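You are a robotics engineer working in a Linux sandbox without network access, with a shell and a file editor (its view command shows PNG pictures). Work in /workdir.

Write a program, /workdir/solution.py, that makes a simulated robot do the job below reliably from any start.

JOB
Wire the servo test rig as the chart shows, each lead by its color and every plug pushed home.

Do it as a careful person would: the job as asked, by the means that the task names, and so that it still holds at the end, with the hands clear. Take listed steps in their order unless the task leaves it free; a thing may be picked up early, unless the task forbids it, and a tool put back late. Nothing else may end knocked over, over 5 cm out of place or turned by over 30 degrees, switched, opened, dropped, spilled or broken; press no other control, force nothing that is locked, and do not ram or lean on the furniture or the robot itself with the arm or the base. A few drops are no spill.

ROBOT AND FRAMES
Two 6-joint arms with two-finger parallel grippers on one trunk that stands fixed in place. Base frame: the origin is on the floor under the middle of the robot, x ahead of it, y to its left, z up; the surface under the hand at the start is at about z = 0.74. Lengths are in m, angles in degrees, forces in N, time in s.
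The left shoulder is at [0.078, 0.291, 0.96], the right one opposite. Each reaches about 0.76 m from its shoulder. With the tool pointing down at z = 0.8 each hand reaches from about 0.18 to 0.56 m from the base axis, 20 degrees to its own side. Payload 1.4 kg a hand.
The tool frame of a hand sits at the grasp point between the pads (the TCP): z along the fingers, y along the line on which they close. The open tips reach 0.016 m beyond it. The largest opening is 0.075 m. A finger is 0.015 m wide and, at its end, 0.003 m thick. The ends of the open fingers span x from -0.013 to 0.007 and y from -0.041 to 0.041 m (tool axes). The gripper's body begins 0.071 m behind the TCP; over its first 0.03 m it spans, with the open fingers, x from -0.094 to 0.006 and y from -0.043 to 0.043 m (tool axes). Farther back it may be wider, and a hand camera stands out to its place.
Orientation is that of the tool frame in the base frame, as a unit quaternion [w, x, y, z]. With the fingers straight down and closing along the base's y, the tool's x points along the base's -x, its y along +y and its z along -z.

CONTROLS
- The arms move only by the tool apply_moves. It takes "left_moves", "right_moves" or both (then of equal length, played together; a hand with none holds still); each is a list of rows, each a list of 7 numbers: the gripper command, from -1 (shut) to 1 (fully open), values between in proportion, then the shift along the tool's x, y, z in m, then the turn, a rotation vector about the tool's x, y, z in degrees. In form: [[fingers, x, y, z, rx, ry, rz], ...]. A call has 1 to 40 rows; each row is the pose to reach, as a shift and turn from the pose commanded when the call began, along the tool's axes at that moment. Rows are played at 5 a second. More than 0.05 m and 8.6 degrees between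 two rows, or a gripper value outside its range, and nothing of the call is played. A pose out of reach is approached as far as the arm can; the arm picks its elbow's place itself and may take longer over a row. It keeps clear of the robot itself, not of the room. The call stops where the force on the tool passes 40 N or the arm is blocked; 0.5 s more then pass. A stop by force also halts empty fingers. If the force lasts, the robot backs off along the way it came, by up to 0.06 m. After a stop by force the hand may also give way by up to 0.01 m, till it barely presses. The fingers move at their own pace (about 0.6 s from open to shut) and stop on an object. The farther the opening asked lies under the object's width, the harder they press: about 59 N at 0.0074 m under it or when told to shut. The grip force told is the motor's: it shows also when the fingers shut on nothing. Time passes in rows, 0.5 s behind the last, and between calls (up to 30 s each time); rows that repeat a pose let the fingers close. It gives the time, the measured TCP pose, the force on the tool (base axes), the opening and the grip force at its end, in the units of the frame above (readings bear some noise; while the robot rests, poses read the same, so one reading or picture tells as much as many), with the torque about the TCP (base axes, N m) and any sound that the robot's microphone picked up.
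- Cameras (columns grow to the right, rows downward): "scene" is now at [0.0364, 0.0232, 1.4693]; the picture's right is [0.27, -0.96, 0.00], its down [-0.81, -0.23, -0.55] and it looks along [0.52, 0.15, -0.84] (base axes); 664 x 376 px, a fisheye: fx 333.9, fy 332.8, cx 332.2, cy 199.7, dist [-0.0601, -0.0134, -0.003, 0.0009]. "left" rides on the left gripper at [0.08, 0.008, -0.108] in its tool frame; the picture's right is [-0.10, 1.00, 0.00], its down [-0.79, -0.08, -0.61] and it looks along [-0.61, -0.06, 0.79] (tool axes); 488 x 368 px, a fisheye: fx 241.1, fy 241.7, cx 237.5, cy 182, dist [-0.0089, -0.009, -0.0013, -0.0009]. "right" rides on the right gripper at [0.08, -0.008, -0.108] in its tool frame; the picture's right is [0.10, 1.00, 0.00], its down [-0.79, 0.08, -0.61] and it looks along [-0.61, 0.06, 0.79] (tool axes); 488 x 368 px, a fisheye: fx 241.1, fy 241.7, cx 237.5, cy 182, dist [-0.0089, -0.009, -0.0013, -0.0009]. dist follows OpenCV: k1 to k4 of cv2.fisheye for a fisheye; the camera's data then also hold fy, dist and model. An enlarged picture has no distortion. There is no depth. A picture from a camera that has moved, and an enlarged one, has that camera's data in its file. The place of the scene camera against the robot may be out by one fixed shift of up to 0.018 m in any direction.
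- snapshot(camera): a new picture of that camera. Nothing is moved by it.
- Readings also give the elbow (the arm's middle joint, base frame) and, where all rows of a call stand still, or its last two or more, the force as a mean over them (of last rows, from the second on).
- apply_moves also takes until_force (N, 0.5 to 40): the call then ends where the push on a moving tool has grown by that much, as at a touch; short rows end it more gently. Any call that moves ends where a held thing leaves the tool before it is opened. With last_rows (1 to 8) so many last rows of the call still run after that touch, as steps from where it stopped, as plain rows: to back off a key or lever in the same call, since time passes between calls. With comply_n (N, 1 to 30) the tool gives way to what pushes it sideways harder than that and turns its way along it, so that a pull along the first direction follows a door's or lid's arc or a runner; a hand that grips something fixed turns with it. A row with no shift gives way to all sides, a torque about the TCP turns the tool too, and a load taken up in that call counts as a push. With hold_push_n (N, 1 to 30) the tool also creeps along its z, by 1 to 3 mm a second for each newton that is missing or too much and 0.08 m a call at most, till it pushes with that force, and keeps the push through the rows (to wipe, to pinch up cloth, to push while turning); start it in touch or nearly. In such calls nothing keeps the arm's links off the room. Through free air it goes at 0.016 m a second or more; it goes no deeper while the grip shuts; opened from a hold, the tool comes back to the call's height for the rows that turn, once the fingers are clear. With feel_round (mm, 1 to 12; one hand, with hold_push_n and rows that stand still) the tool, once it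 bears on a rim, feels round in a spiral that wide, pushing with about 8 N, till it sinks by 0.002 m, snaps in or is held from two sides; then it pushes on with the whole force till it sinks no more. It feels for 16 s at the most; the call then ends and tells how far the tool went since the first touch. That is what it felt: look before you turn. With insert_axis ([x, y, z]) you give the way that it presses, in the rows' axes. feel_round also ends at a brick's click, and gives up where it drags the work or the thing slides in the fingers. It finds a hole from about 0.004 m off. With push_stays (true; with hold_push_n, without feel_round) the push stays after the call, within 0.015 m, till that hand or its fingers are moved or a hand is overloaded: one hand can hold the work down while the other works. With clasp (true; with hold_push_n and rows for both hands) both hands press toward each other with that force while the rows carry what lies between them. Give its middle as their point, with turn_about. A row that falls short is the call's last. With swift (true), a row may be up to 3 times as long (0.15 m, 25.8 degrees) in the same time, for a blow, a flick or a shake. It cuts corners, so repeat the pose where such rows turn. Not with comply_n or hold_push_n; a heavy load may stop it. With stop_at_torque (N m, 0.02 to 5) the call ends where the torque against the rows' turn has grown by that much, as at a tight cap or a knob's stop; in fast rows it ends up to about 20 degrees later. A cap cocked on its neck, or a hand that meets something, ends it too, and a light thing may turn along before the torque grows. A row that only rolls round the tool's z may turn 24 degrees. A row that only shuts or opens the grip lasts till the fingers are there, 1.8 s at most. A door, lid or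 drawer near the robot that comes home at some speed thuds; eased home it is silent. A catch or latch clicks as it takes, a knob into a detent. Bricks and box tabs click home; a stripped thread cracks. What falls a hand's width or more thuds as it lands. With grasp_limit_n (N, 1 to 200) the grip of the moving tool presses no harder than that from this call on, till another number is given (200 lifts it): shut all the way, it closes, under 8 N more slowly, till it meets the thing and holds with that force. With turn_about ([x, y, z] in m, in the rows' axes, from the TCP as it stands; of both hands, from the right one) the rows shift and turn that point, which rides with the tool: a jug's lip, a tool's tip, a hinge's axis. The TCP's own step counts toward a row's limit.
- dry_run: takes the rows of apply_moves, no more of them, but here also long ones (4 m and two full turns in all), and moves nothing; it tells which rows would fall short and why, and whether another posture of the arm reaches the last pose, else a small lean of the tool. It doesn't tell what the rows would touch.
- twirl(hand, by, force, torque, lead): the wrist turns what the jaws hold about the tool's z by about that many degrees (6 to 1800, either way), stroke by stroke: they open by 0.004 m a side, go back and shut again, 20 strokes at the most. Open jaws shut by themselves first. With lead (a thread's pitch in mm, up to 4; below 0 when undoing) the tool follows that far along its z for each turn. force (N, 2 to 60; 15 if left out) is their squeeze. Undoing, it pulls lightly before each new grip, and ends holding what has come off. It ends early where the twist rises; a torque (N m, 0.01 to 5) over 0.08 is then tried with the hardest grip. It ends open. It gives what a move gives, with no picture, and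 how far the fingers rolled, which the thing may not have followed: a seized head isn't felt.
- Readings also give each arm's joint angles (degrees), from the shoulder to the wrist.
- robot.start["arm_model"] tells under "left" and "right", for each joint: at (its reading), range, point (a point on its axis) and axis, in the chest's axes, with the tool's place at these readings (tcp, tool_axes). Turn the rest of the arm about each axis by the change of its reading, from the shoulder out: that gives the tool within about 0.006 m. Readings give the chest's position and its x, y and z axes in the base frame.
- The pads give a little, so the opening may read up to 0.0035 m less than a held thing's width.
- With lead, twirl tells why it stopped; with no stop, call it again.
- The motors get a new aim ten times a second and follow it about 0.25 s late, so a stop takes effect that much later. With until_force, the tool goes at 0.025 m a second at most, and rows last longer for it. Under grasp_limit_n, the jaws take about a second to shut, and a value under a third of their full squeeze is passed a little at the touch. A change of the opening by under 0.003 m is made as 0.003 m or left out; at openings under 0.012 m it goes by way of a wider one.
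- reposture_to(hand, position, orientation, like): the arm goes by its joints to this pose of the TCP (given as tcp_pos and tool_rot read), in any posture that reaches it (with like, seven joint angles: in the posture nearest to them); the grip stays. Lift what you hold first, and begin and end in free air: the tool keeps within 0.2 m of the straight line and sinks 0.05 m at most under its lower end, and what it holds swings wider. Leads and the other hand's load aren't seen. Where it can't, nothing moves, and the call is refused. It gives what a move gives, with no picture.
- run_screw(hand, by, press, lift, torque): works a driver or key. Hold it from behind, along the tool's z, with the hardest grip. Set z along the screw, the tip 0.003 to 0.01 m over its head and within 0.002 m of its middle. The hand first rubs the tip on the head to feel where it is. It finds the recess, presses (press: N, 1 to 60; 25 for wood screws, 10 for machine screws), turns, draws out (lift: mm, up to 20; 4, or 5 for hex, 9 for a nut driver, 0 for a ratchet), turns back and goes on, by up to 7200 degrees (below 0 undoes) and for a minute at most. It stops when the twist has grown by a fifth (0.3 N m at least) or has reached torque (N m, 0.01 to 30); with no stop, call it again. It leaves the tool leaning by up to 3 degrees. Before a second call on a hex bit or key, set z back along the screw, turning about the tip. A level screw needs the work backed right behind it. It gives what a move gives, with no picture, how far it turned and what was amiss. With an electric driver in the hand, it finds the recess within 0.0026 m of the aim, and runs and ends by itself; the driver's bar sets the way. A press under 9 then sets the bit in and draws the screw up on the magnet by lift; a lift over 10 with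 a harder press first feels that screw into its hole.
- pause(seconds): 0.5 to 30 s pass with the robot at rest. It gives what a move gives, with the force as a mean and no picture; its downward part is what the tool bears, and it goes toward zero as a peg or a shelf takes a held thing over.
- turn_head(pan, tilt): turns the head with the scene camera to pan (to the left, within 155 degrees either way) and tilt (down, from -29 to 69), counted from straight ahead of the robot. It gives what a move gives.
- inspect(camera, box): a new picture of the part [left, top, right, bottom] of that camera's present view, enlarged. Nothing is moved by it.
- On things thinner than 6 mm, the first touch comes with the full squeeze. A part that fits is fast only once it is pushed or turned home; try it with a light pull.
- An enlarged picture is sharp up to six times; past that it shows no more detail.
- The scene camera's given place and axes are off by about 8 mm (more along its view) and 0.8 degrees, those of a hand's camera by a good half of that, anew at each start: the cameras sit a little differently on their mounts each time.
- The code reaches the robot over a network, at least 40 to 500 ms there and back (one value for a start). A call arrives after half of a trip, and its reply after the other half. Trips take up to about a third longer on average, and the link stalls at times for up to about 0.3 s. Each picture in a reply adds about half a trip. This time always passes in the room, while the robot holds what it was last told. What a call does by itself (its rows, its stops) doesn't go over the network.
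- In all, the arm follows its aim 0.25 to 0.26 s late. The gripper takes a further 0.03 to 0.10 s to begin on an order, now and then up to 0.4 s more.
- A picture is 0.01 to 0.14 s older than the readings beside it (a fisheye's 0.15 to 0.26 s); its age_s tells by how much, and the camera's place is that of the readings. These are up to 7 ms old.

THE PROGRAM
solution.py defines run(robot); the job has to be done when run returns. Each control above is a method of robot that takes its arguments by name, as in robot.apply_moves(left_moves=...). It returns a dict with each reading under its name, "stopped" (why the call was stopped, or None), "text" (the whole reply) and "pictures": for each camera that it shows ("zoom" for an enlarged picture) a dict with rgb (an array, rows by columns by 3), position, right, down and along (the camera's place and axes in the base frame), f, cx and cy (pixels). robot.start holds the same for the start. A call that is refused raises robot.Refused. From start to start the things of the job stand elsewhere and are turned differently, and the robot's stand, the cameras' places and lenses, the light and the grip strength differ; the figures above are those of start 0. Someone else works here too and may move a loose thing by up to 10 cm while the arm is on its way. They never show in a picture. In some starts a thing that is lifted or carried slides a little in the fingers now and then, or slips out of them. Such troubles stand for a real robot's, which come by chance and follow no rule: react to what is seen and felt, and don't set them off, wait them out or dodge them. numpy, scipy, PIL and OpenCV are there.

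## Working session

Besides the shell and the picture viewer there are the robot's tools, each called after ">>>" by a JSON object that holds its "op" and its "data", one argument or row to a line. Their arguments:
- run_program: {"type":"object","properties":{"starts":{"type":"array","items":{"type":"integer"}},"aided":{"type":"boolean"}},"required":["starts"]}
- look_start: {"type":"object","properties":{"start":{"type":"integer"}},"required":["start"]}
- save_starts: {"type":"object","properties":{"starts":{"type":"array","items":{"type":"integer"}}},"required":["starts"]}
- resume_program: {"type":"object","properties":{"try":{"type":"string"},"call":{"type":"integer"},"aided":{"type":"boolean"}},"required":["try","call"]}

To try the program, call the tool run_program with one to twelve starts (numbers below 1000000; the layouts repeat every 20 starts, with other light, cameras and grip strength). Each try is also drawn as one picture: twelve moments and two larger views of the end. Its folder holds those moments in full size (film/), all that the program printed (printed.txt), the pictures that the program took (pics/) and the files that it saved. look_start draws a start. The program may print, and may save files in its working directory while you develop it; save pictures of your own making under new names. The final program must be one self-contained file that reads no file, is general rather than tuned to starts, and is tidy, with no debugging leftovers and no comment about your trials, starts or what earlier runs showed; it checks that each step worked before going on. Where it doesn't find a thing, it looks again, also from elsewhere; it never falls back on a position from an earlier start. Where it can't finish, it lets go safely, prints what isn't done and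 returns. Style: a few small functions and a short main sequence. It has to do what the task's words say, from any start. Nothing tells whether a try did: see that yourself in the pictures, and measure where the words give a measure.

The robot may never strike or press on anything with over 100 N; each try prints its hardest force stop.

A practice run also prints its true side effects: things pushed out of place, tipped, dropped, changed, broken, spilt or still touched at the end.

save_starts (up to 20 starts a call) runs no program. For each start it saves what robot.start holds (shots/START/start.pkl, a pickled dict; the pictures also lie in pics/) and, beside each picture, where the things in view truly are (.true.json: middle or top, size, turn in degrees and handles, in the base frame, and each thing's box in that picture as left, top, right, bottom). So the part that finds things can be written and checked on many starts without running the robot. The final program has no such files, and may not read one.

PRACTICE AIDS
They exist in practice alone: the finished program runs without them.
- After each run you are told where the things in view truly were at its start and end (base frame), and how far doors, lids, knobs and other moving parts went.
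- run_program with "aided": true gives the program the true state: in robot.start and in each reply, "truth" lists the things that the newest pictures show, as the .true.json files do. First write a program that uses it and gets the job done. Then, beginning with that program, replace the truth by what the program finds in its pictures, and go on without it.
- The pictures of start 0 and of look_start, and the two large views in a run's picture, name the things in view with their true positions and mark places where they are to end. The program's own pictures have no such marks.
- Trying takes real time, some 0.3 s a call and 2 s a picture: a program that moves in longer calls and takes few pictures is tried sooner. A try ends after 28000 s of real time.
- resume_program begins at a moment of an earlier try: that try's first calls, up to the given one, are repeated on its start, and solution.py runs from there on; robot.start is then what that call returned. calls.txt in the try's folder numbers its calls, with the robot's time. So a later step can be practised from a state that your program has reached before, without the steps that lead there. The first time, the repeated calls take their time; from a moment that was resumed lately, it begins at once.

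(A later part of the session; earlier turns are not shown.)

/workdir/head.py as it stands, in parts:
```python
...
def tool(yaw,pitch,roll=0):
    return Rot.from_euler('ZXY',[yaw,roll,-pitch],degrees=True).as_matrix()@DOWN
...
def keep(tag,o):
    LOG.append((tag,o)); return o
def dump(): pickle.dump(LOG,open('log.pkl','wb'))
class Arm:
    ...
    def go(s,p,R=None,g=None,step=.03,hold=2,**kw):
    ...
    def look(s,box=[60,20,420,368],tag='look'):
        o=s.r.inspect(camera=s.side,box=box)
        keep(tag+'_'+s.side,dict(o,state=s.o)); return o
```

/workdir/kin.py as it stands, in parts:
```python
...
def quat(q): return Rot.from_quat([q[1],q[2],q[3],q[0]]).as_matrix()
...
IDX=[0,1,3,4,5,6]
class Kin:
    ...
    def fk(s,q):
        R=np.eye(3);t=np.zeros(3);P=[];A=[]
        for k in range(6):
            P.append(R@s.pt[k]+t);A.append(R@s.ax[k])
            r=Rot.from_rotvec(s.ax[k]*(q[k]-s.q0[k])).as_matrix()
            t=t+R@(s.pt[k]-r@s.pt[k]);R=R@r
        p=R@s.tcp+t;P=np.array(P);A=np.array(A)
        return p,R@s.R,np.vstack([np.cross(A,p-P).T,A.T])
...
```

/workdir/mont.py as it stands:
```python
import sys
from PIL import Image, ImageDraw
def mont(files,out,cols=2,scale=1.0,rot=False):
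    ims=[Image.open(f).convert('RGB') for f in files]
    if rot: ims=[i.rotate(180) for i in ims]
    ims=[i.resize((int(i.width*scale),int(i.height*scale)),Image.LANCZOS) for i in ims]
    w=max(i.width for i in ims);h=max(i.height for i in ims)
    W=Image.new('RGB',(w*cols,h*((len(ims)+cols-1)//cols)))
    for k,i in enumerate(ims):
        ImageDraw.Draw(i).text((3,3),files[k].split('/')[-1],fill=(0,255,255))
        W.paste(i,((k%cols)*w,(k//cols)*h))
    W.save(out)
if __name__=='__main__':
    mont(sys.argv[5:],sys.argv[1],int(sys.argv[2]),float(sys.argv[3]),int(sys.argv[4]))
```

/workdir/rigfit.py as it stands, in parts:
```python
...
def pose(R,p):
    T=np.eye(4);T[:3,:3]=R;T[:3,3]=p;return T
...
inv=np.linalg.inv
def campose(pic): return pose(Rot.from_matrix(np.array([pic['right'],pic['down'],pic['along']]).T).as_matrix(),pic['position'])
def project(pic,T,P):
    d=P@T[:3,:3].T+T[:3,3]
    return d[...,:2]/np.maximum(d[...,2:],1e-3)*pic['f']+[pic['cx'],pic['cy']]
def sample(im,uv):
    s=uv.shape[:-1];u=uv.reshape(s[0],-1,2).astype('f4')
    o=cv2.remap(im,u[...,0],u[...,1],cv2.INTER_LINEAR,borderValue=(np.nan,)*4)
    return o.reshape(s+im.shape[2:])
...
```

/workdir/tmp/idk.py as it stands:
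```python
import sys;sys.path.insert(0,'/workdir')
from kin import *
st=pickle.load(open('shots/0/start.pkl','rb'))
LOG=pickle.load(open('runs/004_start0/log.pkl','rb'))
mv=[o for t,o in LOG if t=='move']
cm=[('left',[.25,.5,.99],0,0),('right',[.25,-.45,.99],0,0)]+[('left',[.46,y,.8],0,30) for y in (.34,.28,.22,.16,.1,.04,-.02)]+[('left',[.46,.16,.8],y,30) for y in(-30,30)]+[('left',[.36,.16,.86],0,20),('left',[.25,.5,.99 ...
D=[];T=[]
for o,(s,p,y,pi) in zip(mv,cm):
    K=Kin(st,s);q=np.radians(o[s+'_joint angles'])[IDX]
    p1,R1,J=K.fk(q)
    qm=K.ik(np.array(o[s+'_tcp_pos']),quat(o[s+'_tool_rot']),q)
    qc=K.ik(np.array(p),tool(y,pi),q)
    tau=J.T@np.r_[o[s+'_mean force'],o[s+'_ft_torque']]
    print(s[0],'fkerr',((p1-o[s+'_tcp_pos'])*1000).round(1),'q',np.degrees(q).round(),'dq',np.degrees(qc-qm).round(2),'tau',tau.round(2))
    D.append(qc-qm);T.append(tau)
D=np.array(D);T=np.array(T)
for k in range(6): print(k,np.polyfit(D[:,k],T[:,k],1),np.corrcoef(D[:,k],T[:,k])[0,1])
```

View /workdir/tmp/a.png

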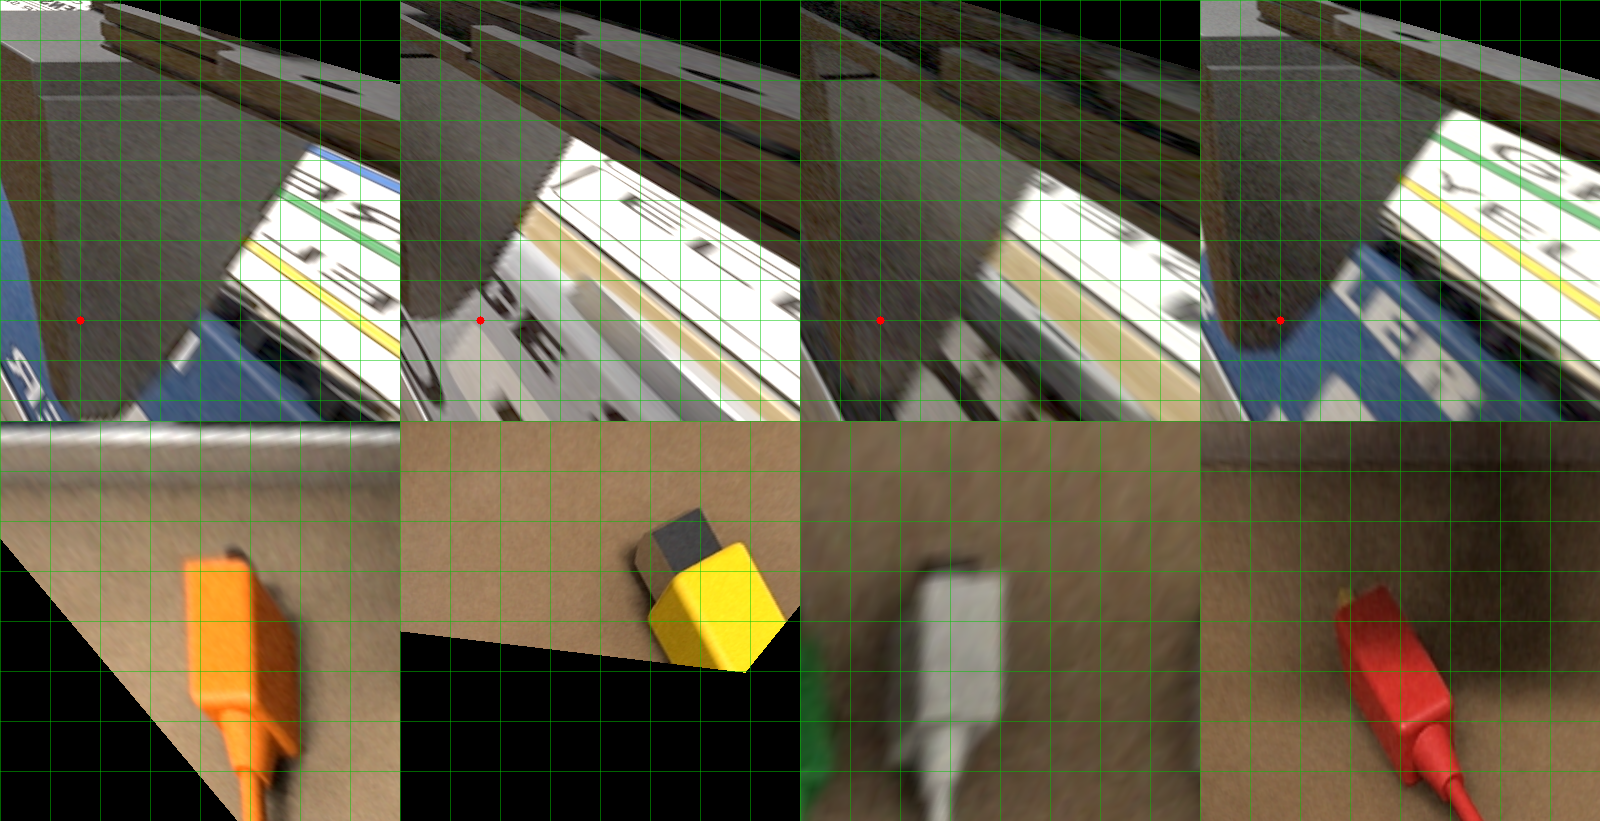

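```bash
cd /workdir; cat head.py > solution.py; cat >> solution.py <<'EOF'
def run(robot):
    L=Arm(robot,'left');R=Arm(robot,'right')
    L.go([.25,.5,.99],tool(0,0))
    R.go([.25,-.45,.99],tool(0,0))
    robot.turn_head(pan=0,tilt=55)
    def scene(): keep('scene',robot.inspect(camera='scene',box=[150,120,450,340]))
    c=np.array([.335,.328,.747]);c=np.array([.352,.262,.747]);yaw=15
    Rt=tool(yaw,25+2)
    d=np.array([np.cos(np.radians(yaw)),np.sin(np.radians(yaw)),0])
    p=c-.006*d+[0,-.003,0]
    L.go(p+[0,0,.08],Rt,g=.1);L.look([130,90,350,290])
    L.go(p+[0,0,.025],Rt);L.look([130,90,350,290])
    for z in (.012,.006,.0,-.006):
        L.go(p+[0,0,z],Rt)
    L.look([130,90,350,290])
    o=L.go(L.p,g=-1,hold=5);print(o['text'])
    L.look([170,110,310,250])
    L.go(p+[0,0,.05]);L.look([170,110,310,250]);scene()
    for q in ([.38,.15,.80],[.42,.07,.80],[.46,.02,.79]):
        L.go(q,tool(0,27));scene();print([ (t['centre'],t['yaw'],t['tilt'],t['size']) for t in L.o['truth'] if t['name']=='blue plug'])
    L.look([130,90,350,290]);L.look([170,110,310,250])
    L.go([.42,.02,.95],tool(0,27));scene()
    L.go([.42,.02,1.1],tool(0,27));scene()
    L.go([.46,.02,.80],tool(0,27));scene()
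    L.go([.46,.02,.765],tool(0,27));L.go(L.p,g=0);L.go([.3,.4,.95]);scene()
    dump()
EOF
```

```text
(no output)
```

>>> {"op": "run_program", "data": {
  "starts": [0],
  "aided": true
}}

```text
start 0: the program ran to its end; ended at 43 s after 35 calls; force stops 1, the hardest at 40 N; side effects: none; picture: runs/005_start0/film.png
truly, at the start (base frame, m): red lead middle [0.355, 0.222, 0.748]; red plug middle [0.423, 0.296, 0.747], turned -60.0 degrees; red plug middle [0.457, 0.238, 0.747], turned -60.0 degrees; orange lead middle [0.37, -0.027, 0.743]; orange plug middle [0.468, 0.011, 0.747], turned -88.0 degrees; orange plug middle [0.47, -0.057, 0.747], turned -88.0 degrees; white lead middle [0.321, -0.261, 0.743]; white plug middle [0.419, -0.229, 0.747], turned -91.0 degrees; white plug middle [0.418, -0.297, 0.747], turned -91.0 degrees; blue lead middle [0.247, 0.269, 0.743]; blue plug middle [0.335, 0.328, 0.747], turned -75.0 degrees; blue plug middle [0.352, 0.262, 0.747], turned -75.0 degrees; green lead middle [0.305, -0.17, 0.743]; green plug middle [0.401, -0.125, 0.747], turned -84.0 degrees; green plug middle [0.408, -0.193, 0.747], turned -84.0 degrees; yellow lead middle [0.3, 0.074, 0.743]
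truly, at the end (base frame, m): red lead middle [0.377, 0.208, 0.756]; red plug middle [0.455, 0.191, 0.751], turned -123.0 degrees; red plug middle [0.468, 0.221, 0.748], turned -59.0 degrees; orange lead middle [0.367, 0.003, 0.743]; orange plug middle [0.442, 0.107, 0.747], turned -52.0 degrees; orange plug middle [0.471, -0.057, 0.747], turned -94.0 degrees; white lead middle [0.321, -0.261, 0.743]; white plug middle [0.419, -0.229, 0.747], turned -91.0 degrees; white plug middle [0.418, -0.297, 0.747], turned -91.0 degrees; blue lead middle [0.411, 0.071, 0.75]; blue plug middle [0.298, 0.082, 0.749], turned 51.0 degrees; blue plug middle [0.397, 0.201, 0.748], turned 21.0 degrees; green lead middle [0.305, -0.17, 0.743]; green plug middle [0.401, -0.125, 0.747], turned -84.0 degrees; green plug middle [0.408, -0.193, 0.747], turned -84.0 degrees; yellow lead middle [0.292, 0.061, 0.743]
tcp_pos: [0.3506, 0.2554, 0.7524]
left_tool_rot: [0.238, -0.122, 0.963, 0.029]
left_force: [-0.1, -0.4, -0.7]
left_mean force: [-6.15, -1.1, 18.98]
left_ft_torque: [-0.01, -0.05, -0.01]
left_grip_width: 0.0294
left_gripper_force: 0.1
left_joint angles: [11.9, 19.4, 0.0, 146.0, -10.6, 101.7, 23.7]
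left_elbow: [0.1652, 0.278, 1.209]
right_tcp_pos: [0.2429, -0.4451, 0.99]
right_tool_rot: [-0.008, 0.004, 1.0, 0.001]
right_force: [0.7, 0.5, -0.1]
right_mean force: [-1.87, 2.09, -0.91]
right_ft_torque: [-0.05, 0.0, -0.01]
right_grip_width: 0.0749
right_gripper_force: 0.1
right_joint angles: [-32.4, 0.2, 0.0, 102.3, 78.3, 90.4, -32.0]
right_elbow: [0.0781, -0.311, 1.224]
left joints allow a turn about the tool's z of: [150.0, -90.0]
chest position: [-0.0001, 0.0, 0.96]
chest axes: [[1.0, 0.0, 0.0], [0.0, 1.0, 0.0], [0.0, 0.0, 1.0]]
head pan, tilt: [0.0, 55.0]
stops so far: 1, the hardest at 40 N
stopped in row 1 (left hand): the force on the tool passed its limit at 40 N (the readings are from after the stop); the commanded pose is now the measured one
left cmd [0.3462 0.2574 0.797 ] err [ 0.4956 -0.6471  5.2   ] rot err [ 0.2  0.2 -0.6] F [-0.6, -0.5, -2.4] w 0.016 None
left cmd [0.38 0.15 0.8 ] err [-2.8  0.7 12.4] rot err [-0.3 -0.5 -0.9] F [-3.4, 2.9, -0.3] w 0.016 None
[([0.339, 0.323, 0.747], -45.0, 90, [0.017, 0.014, 0.053]), ([0.38, 0.149, 0.806], -91.0, 90, [0.017, 0.014, 0.053])]
left cmd [0.42 0.07 0.8 ] err [-3.1 -1.1 13.7] rot err [-0.5 -0.3 -1.3] F [-3.5, 3.6, 0.5] w 0.016 None
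[([0.337, 0.262, 0.747], -26.0, 90, [0.017, 0.014, 0.053]), ([0.419, 0.066, 0.807], -91.0, 90, [0.017, 0.014, 0.053])]
left cmd [0.46 0.02 0.79] err [-1.9  0.8 15.6] rot err [-0.4 -0.3 -1.2] F [-3.1, 4.0, -0.7] w 0.016 None
[([0.344, 0.23, 0.747], -13.0, 90, [0.017, 0.014, 0.053]), ([0.46, 0.018, 0.798], -91.0, 89, [0.017, 0.014, 0.053])]
left cmd [0.42 0.02 0.95] err [-1.3  0.2 -6.3] rot err [ 1.1  1.8 -1.1] F [-0.7, 1.1, -3.4] w 0.016 None
left cmd [0.42 0.02 1.1 ] err [ -0.9  -0.3 -29.7] rot err [-1.1 -1.1 -1.1] F [-3.9, 4.9, -3.9] w 0.016 None
left cmd [0.46 0.02 0.8 ] err [  2.5  -4.9 -24.5] rot err [-0.3 -1.4 -0.2] F [-0.6, -0.4, 1.4] w 0.016 None
left cmd [0.46  0.02  0.765] err [ 15.  -14.5   2. ] rot err [-2.1 -4.1 -0.4] F [-2.8, 1.9, 10.4] w 0.016 None
left cmd [0.46  0.02  0.765] err [ 12.3 -12.6 -11.5] rot err [-1.4 -3.4 -0.3] F [-3.1, 0.3, 9.0] w 0.0371 None
left cmd [0.3  0.4  0.95] err [  2.   -2.6 -42.9] rot err [0.  0.7 0.4] F [-0.3, 0.4, -2.1] w 0.0371 None
```

```bash
cd /workdir; grep "cmd" runs/005_start0/printed.txt | head -10;  P=runs/005_start0/pics; F=($(ls $P/*zoom.png)); python3 mont.py tmp/a.png 3 1 1 ${F[0]} ${F[1]} ${F[2]} ${F[3]} ${F[9]} ${F[10]};  python3 mont.py tmp/b.png 4 .7 0 ${F[5]} ${F[6]} ${F[7]} ${F[8]} ${F[11]} ${F[12]} ${F[13]} ${F[14]}
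```

```text
left cmd [0.25 0.5  0.99] err [-7.6 -3.5 -0.3] rot err [0.  0.7 0.8] F [-2.9, -3.4, -1.4] w 0.0749 None
right cmd [ 0.25 -0.45  0.99] err [-7.8  5.5 -0.7] rot err [ 0.2  1.1 -0.5] F [-2.5, 2.4, -1.1] w 0.0749 None
left cmd [0.3462 0.2574 0.827 ] err [ 1.0956 -1.4471  5.9   ] rot err [-0.6 -0.2 -0.9] F [0.8, 0.0, 1.4] w 0.041 None
left cmd [0.3462 0.2574 0.772 ] err [-1.4044 -0.7471  3.3   ] rot err [-0.4  0.1 -0.7] F [1.0, 0.1, 2.1] w 0.041 None
left cmd [0.3462 0.2574 0.759 ] err [ 2.6956 -1.6471  4.7   ] rot err [-0.6 -0.4 -0.6] F [0.8, 1.3, 1.3] w 0.041 None
left cmd [0.3462 0.2574 0.753 ] err [ 2.7956 -1.8471  5.5   ] rot err [-0.6 -0.4 -0.6] F [0.9, 0.5, 1.9] w 0.041 None
left cmd [0.3462 0.2574 0.747 ] err [ 1.7956 -1.5471  5.7   ] rot err [-0.5  0.  -0.6] F [-0.6, -0.2, 4.1] w 0.041 None
left cmd [0.3462 0.2574 0.741 ] err [ 1.8956 -1.1471 11.2   ] rot err [-0.   0.1 -0.6] F [-4.4, -0.4, 16.1] w 0.041 None
left cmd [0.3462 0.2574 0.741 ] err [ 4.3956 -2.0471 11.4   ] rot err [ 0.1 -0.8 -0.6] F [-0.1, -0.4, -0.7] w 0.0294 stopped in row 1 (left hand): the force on the tool passed its limit at 40 N (the readings are from after the stop); the commanded pose is now the measured one
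left cmd [0.3462 0.2574 0.797 ] err [ 0.4956 -0.6471  5.2   ] rot err [ 0.2  0.2 -0.6] F [-0.6, -0.5, -2.4] w 0.016 None
```

View /workdir/tmp/a.png

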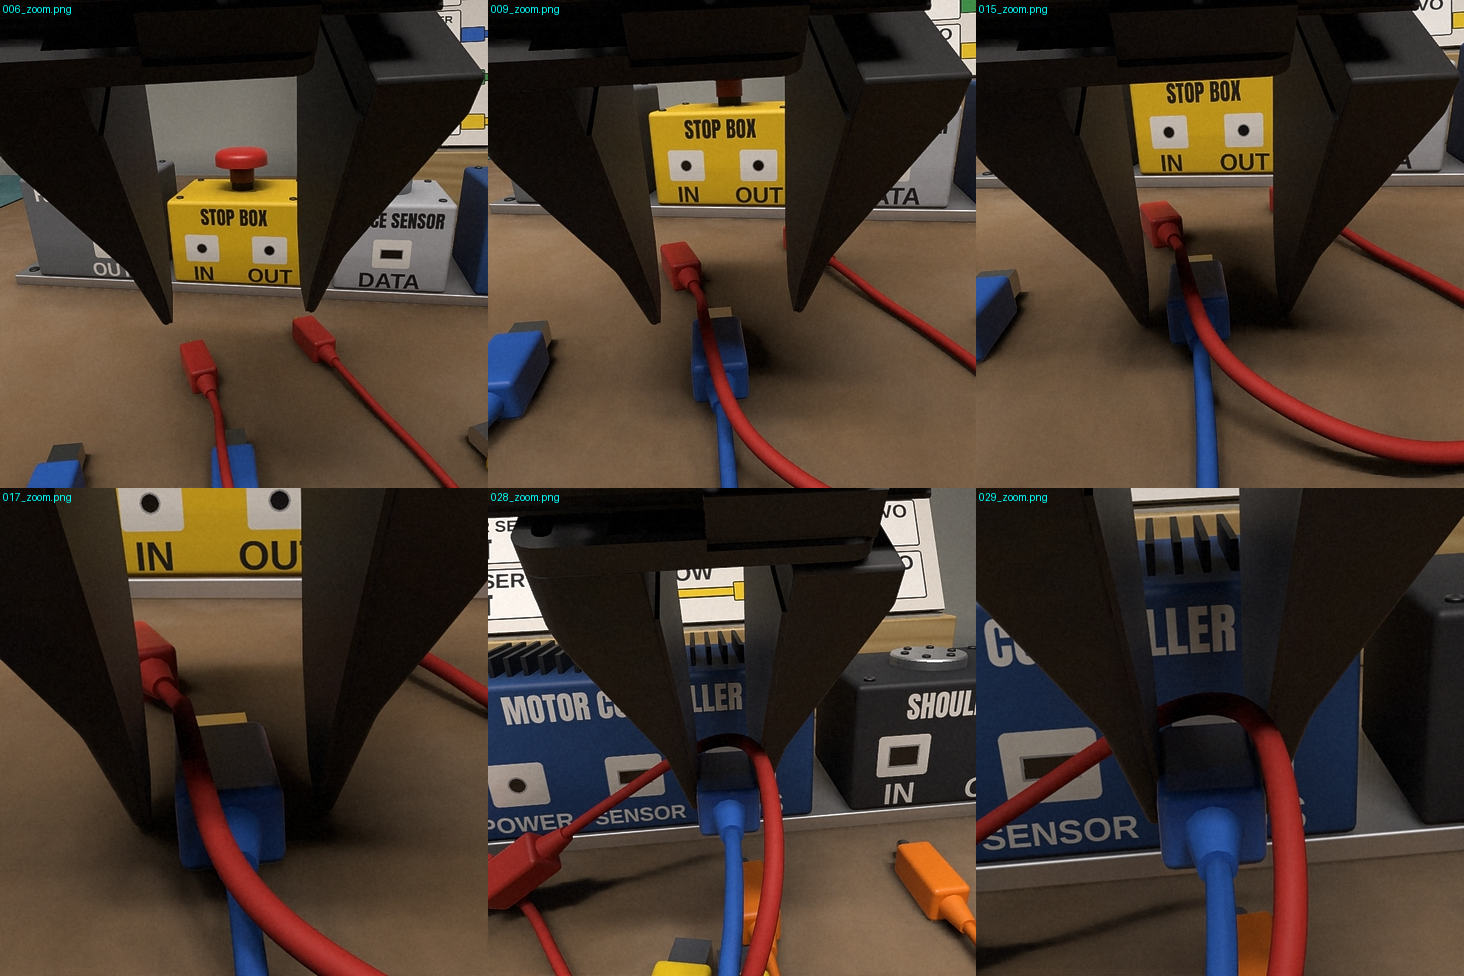

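View /workdir/tmp/b.png

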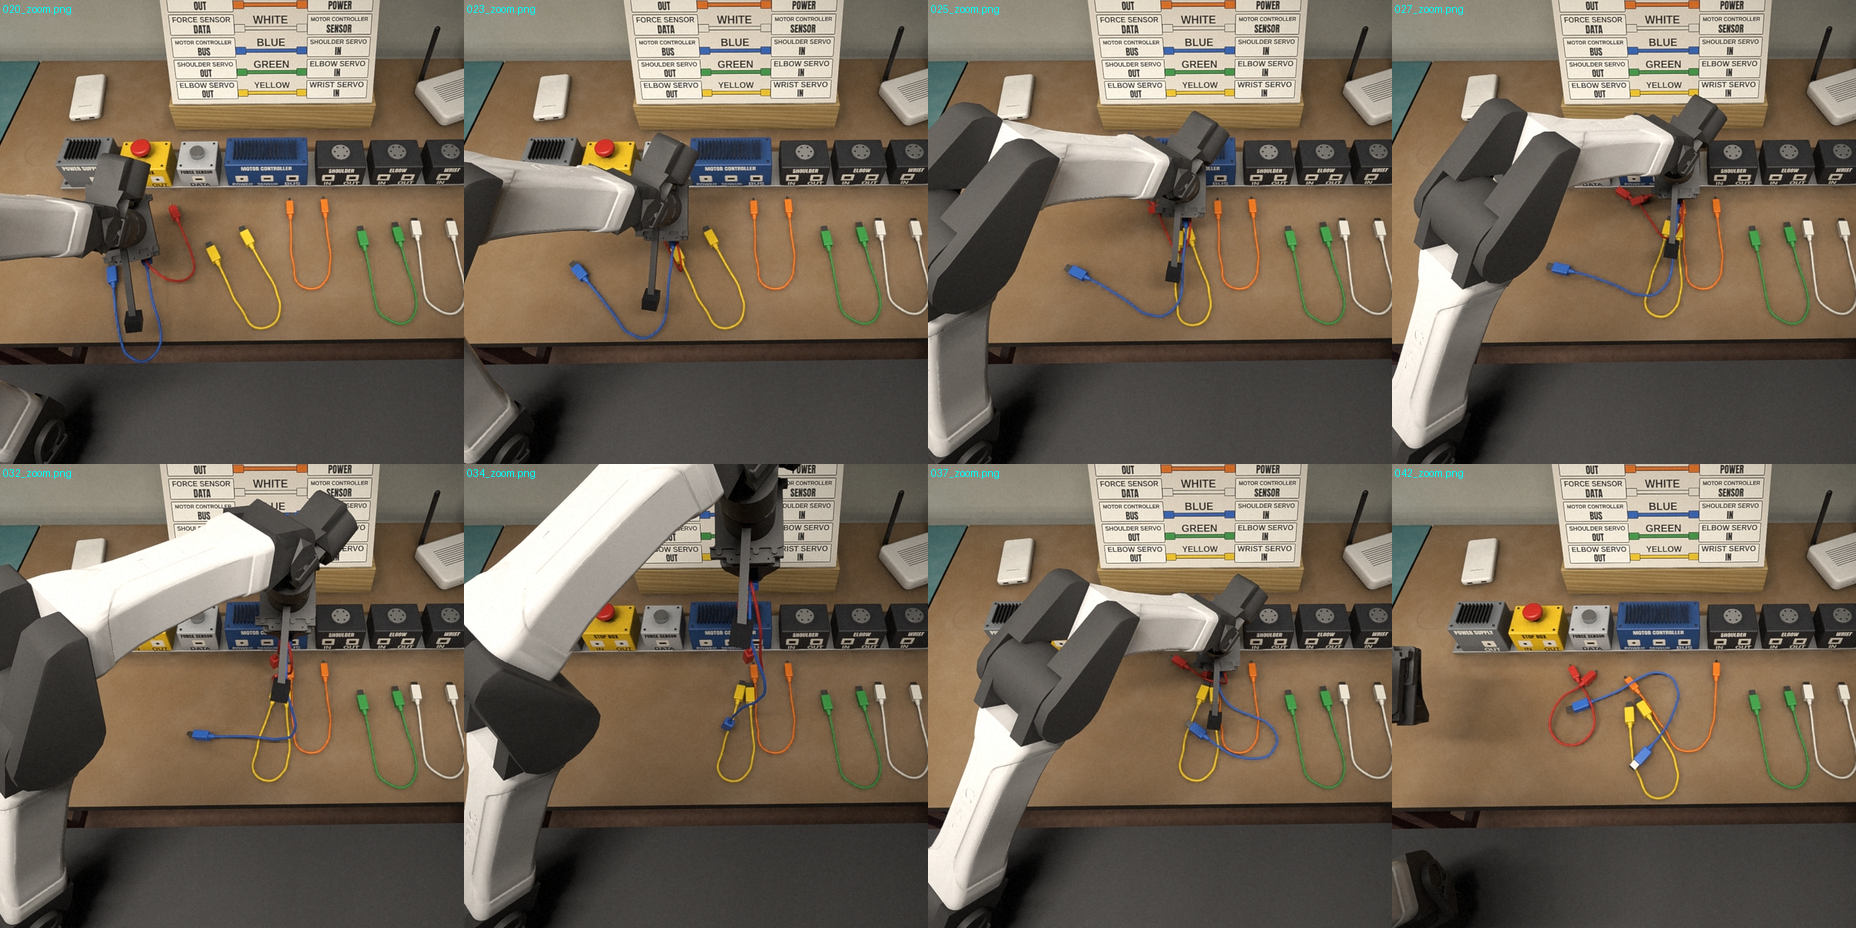

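```bash
cd /workdir
cat > tmp/col.py <<'EOF'
import json,pickle,numpy as np,cv2
np.set_printoptions(precision=2,suppress=True,linewidth=200)
def proj(p,P):
    d=np.array([p['right'],p['down'],p['along']])@(np.array(P)-p['position']);r=np.hypot(*d[:2]);t=np.arctan2(r,d[2]);k=p['dist']
    td=t*(1+k[0]*t**2+k[1]*t**4+k[2]*t**6+k[3]*t**8);return d[:2]/r*td*[p['f'],p['fy']]+[p['cx'],p['cy']]
R={};TB=[]
for i in range(20):
    s=pickle.load(open(f'shots/{i}/start.pkl','rb'))
    for c in ('scene','left','right'):
        p=s['pictures'][c];im=p['rgb'].astype(float)
        for t in json.load(open(f'shots/{i}/pics/000_{c}.true.json'))['things']:
            if 'box' not in t or not('plug' in t['name'] or 'yellow' in t['name']):continue
            l,u,r,b=t['box']
            w=im[max(u-12,0):b+12,max(l-12,0):r+12].reshape(-1,3);tb=np.median(w,0)
            if not(tb[0]>1.12*tb[1]>1.25*tb[2]) or tb[0]<60:continue
            x=im[max(u,0):b,max(l,0):r].reshape(-1,3)
            if len(x)<150:continue
            n=x/tb;d=np.linalg.norm(n-n.mean(1,keepdims=True),axis=1) if 'white' not in t['name'] else n[:,2]
            m=np.median(n[d>np.percentile(d,85 if 'plug' in t['name'] else 97)],0)
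            R.setdefault(t['name'],[]).append(m);TB.append(tb)
TB=np.array(TB);print('table',np.percentile(TB/TB[:,1:2],[2,50,98],axis=0),np.percentile(TB[:,1],[2,50,98]))
for k,v in R.items():
    v=np.array(v);print(k,len(v),'level',np.percentile(v.max(1),[5,50,95]),*np.percentile(v/np.linalg.norm(v,axis=1,keepdims=True),[5,50,95],axis=0))
LOG=pickle.load(open('runs/004_start0/log.pkl','rb'))
H=[o['pictures']['zoom']['rgb'] for t,o in LOG if t.startswith('look')]
a=np.max([H[k] for k in (3,7,8)],0);b=np.max([H[k] for k in (13,17,18)],0)
cv2.imwrite('tmp/a.png',np.hstack([a,b])[::-1,::-1,::-1])
EOF
python3 tmp/col.py; stat -c '%y %n' runs/00[345]*/solution.py runs/00[345]*/film.png solution.py
```

```text
table [[1.13 1.   0.66]
 [1.23 1.   0.72]
 [1.37 1.   0.8 ]] [ 63. 108. 165.]
white plug 98 level [2.39 2.72 3.04] [0.44 0.54 0.68] [0.46 0.55 0.7 ] [0.48 0.56 0.71]
blue plug 103 level [1.67 2.16 2.5 ] [0.16 0.37 0.84] [0.19 0.4  0.89] [0.27 0.48 0.91]
green plug 90 level [1.24 1.39 1.6 ] [0.28 0.77 0.52] [0.3  0.79 0.53] [0.32 0.81 0.56]
yellow lead 59 level [1.08 1.37 1.62] [0.61 0.42 0.34] [0.64 0.66 0.39] [0.81 0.68 0.46]
red plug 86 level [1.26 1.42 1.55] [0.8  0.32 0.38] [0.84 0.36 0.41] [0.87 0.39 0.46]
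orange plug 95 level [0.99 1.73 1.91] [0.69 0.52 0.19] [0.81 0.54 0.25] [0.83 0.58 0.44]
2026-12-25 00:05:19.542558183 +0000 runs/003_start0/solution.py
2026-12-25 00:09:01.639643839 +0000 runs/004_start0/solution.py
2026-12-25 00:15:54.101840952 +0000 runs/005_start0/solution.py
1970-01-01 00:00:00.000000000 +0000 runs/003_start0/film.png
1970-01-01 00:00:00.000000000 +0000 runs/004_start0/film.png
1970-01-01 00:00:00.000000000 +0000 runs/005_start0/film.png
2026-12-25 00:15:38.056375087 +0000 solution.py
```

View /workdir/tmp/a.png

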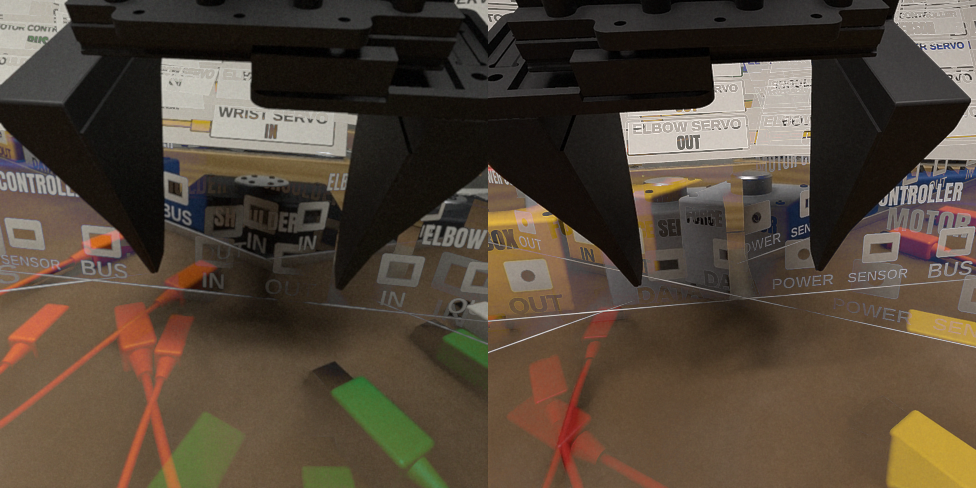

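```bash
cd /workdir; cat >> tmp/idk.py <<'EOF'
print('----')
A=[];b=[];A2=[];A3=[];b3=[]
for o,(s,p,y,pi),d in zip(mv,cm,D):
    K=Kin(st,s);q=np.radians(o[s+'_joint angles'])[IDX];J=K.fk(q)[2]
    A.append(-np.linalg.pinv(J[:3].T)*d);b.append(o[s+'_mean force'])
    W=-np.linalg.inv(J.T)*d;A2.append(W[:3]);A3.append(W[3:]);b3.append(o[s+'_ft_torque'])
b=np.concatenate(b);b3=np.concatenate(b3)
for M,bb in ((A,b),(A2,b),(A3,b3)):
    M=np.vstack(M);k,*_=np.linalg.lstsq(M,bb,rcond=None);print(k,np.std(M@k-bb),np.std(bb))
EOF
python3 tmp/idk.py | sed -n '/----/,$p'
```

```text
----
[28.6145  9.6984 79.477   1.2814  1.0616 65.0507] 1.0289614059530876 2.360588002889679
[ 19.8449  26.1271  17.2777   4.9282 -11.7857   6.3749] 0.6171331451135975 2.360588002889679
[ 0.7755  0.3927 -0.7766  1.777   1.9714  2.2976] 0.025532497606902613 0.04784979649460037
```

```bash
cd /workdir; cat > tmp/fing2.py <<'EOF'
import sys;sys.path.insert(0,'/workdir')
from rigfit import *
LOG=pickle.load(open('runs/004_start0/log.pkl','rb'))
Hs=[(t,o) for t,o in LOG if t.startswith('look')]
L5=pickle.load(open('runs/005_start0/log.pkl','rb'))
H5=[(t,o) for t,o in L5 if t.startswith('look')]
def cam(t,o):
    s=t[5:];pic=o['pictures']['zoom'];st=o['state']
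    return pic,inv(campose(pic))@pose(quat(st[s+'_tool_rot']),st[s+'_tcp_pos']),st[s+'_grip_width']
rows=[]
for (t,o) in (Hs[9],Hs[3],H5[0],Hs[22],Hs[21]):
    pic,T,w=cam(t,o)
    im=pic['rgb'].astype('f4')
    if o is Hs[3][1]: im=np.max([Hs[k][1]['pictures']['zoom']['rgb'] for k in (3,7,8)],0).astype('f4')
    Y,Z=np.meshgrid(np.arange(.08,-.08,-.0002),np.arange(-.04,.03,.0002))
    v=np.nan_to_num(sample(im,project(pic,T,np.stack([0*Y+.004,Y,Z],-1))))
    v=(255*(v/160).clip(0,1)**.7).astype('u1');v[::50]=v[::50]//2+np.array([0,100,0],'u1');v[:,::50]=v[:,::50]//2+np.array([0,100,0],'u1');cv2.circle(v,(400,200),3,(255,0,0),-1)
    cv2.putText(v,str(w),(5,20),0,.6,(0,255,255))
    rows.append(v)
cv2.imwrite('tmp/a.png',np.vstack([np.hstack(rows[1:3]),np.hstack(rows[3:5])])[...,::-1])
EOF
python3 tmp/fing2.py
```

```text
(no output)
```

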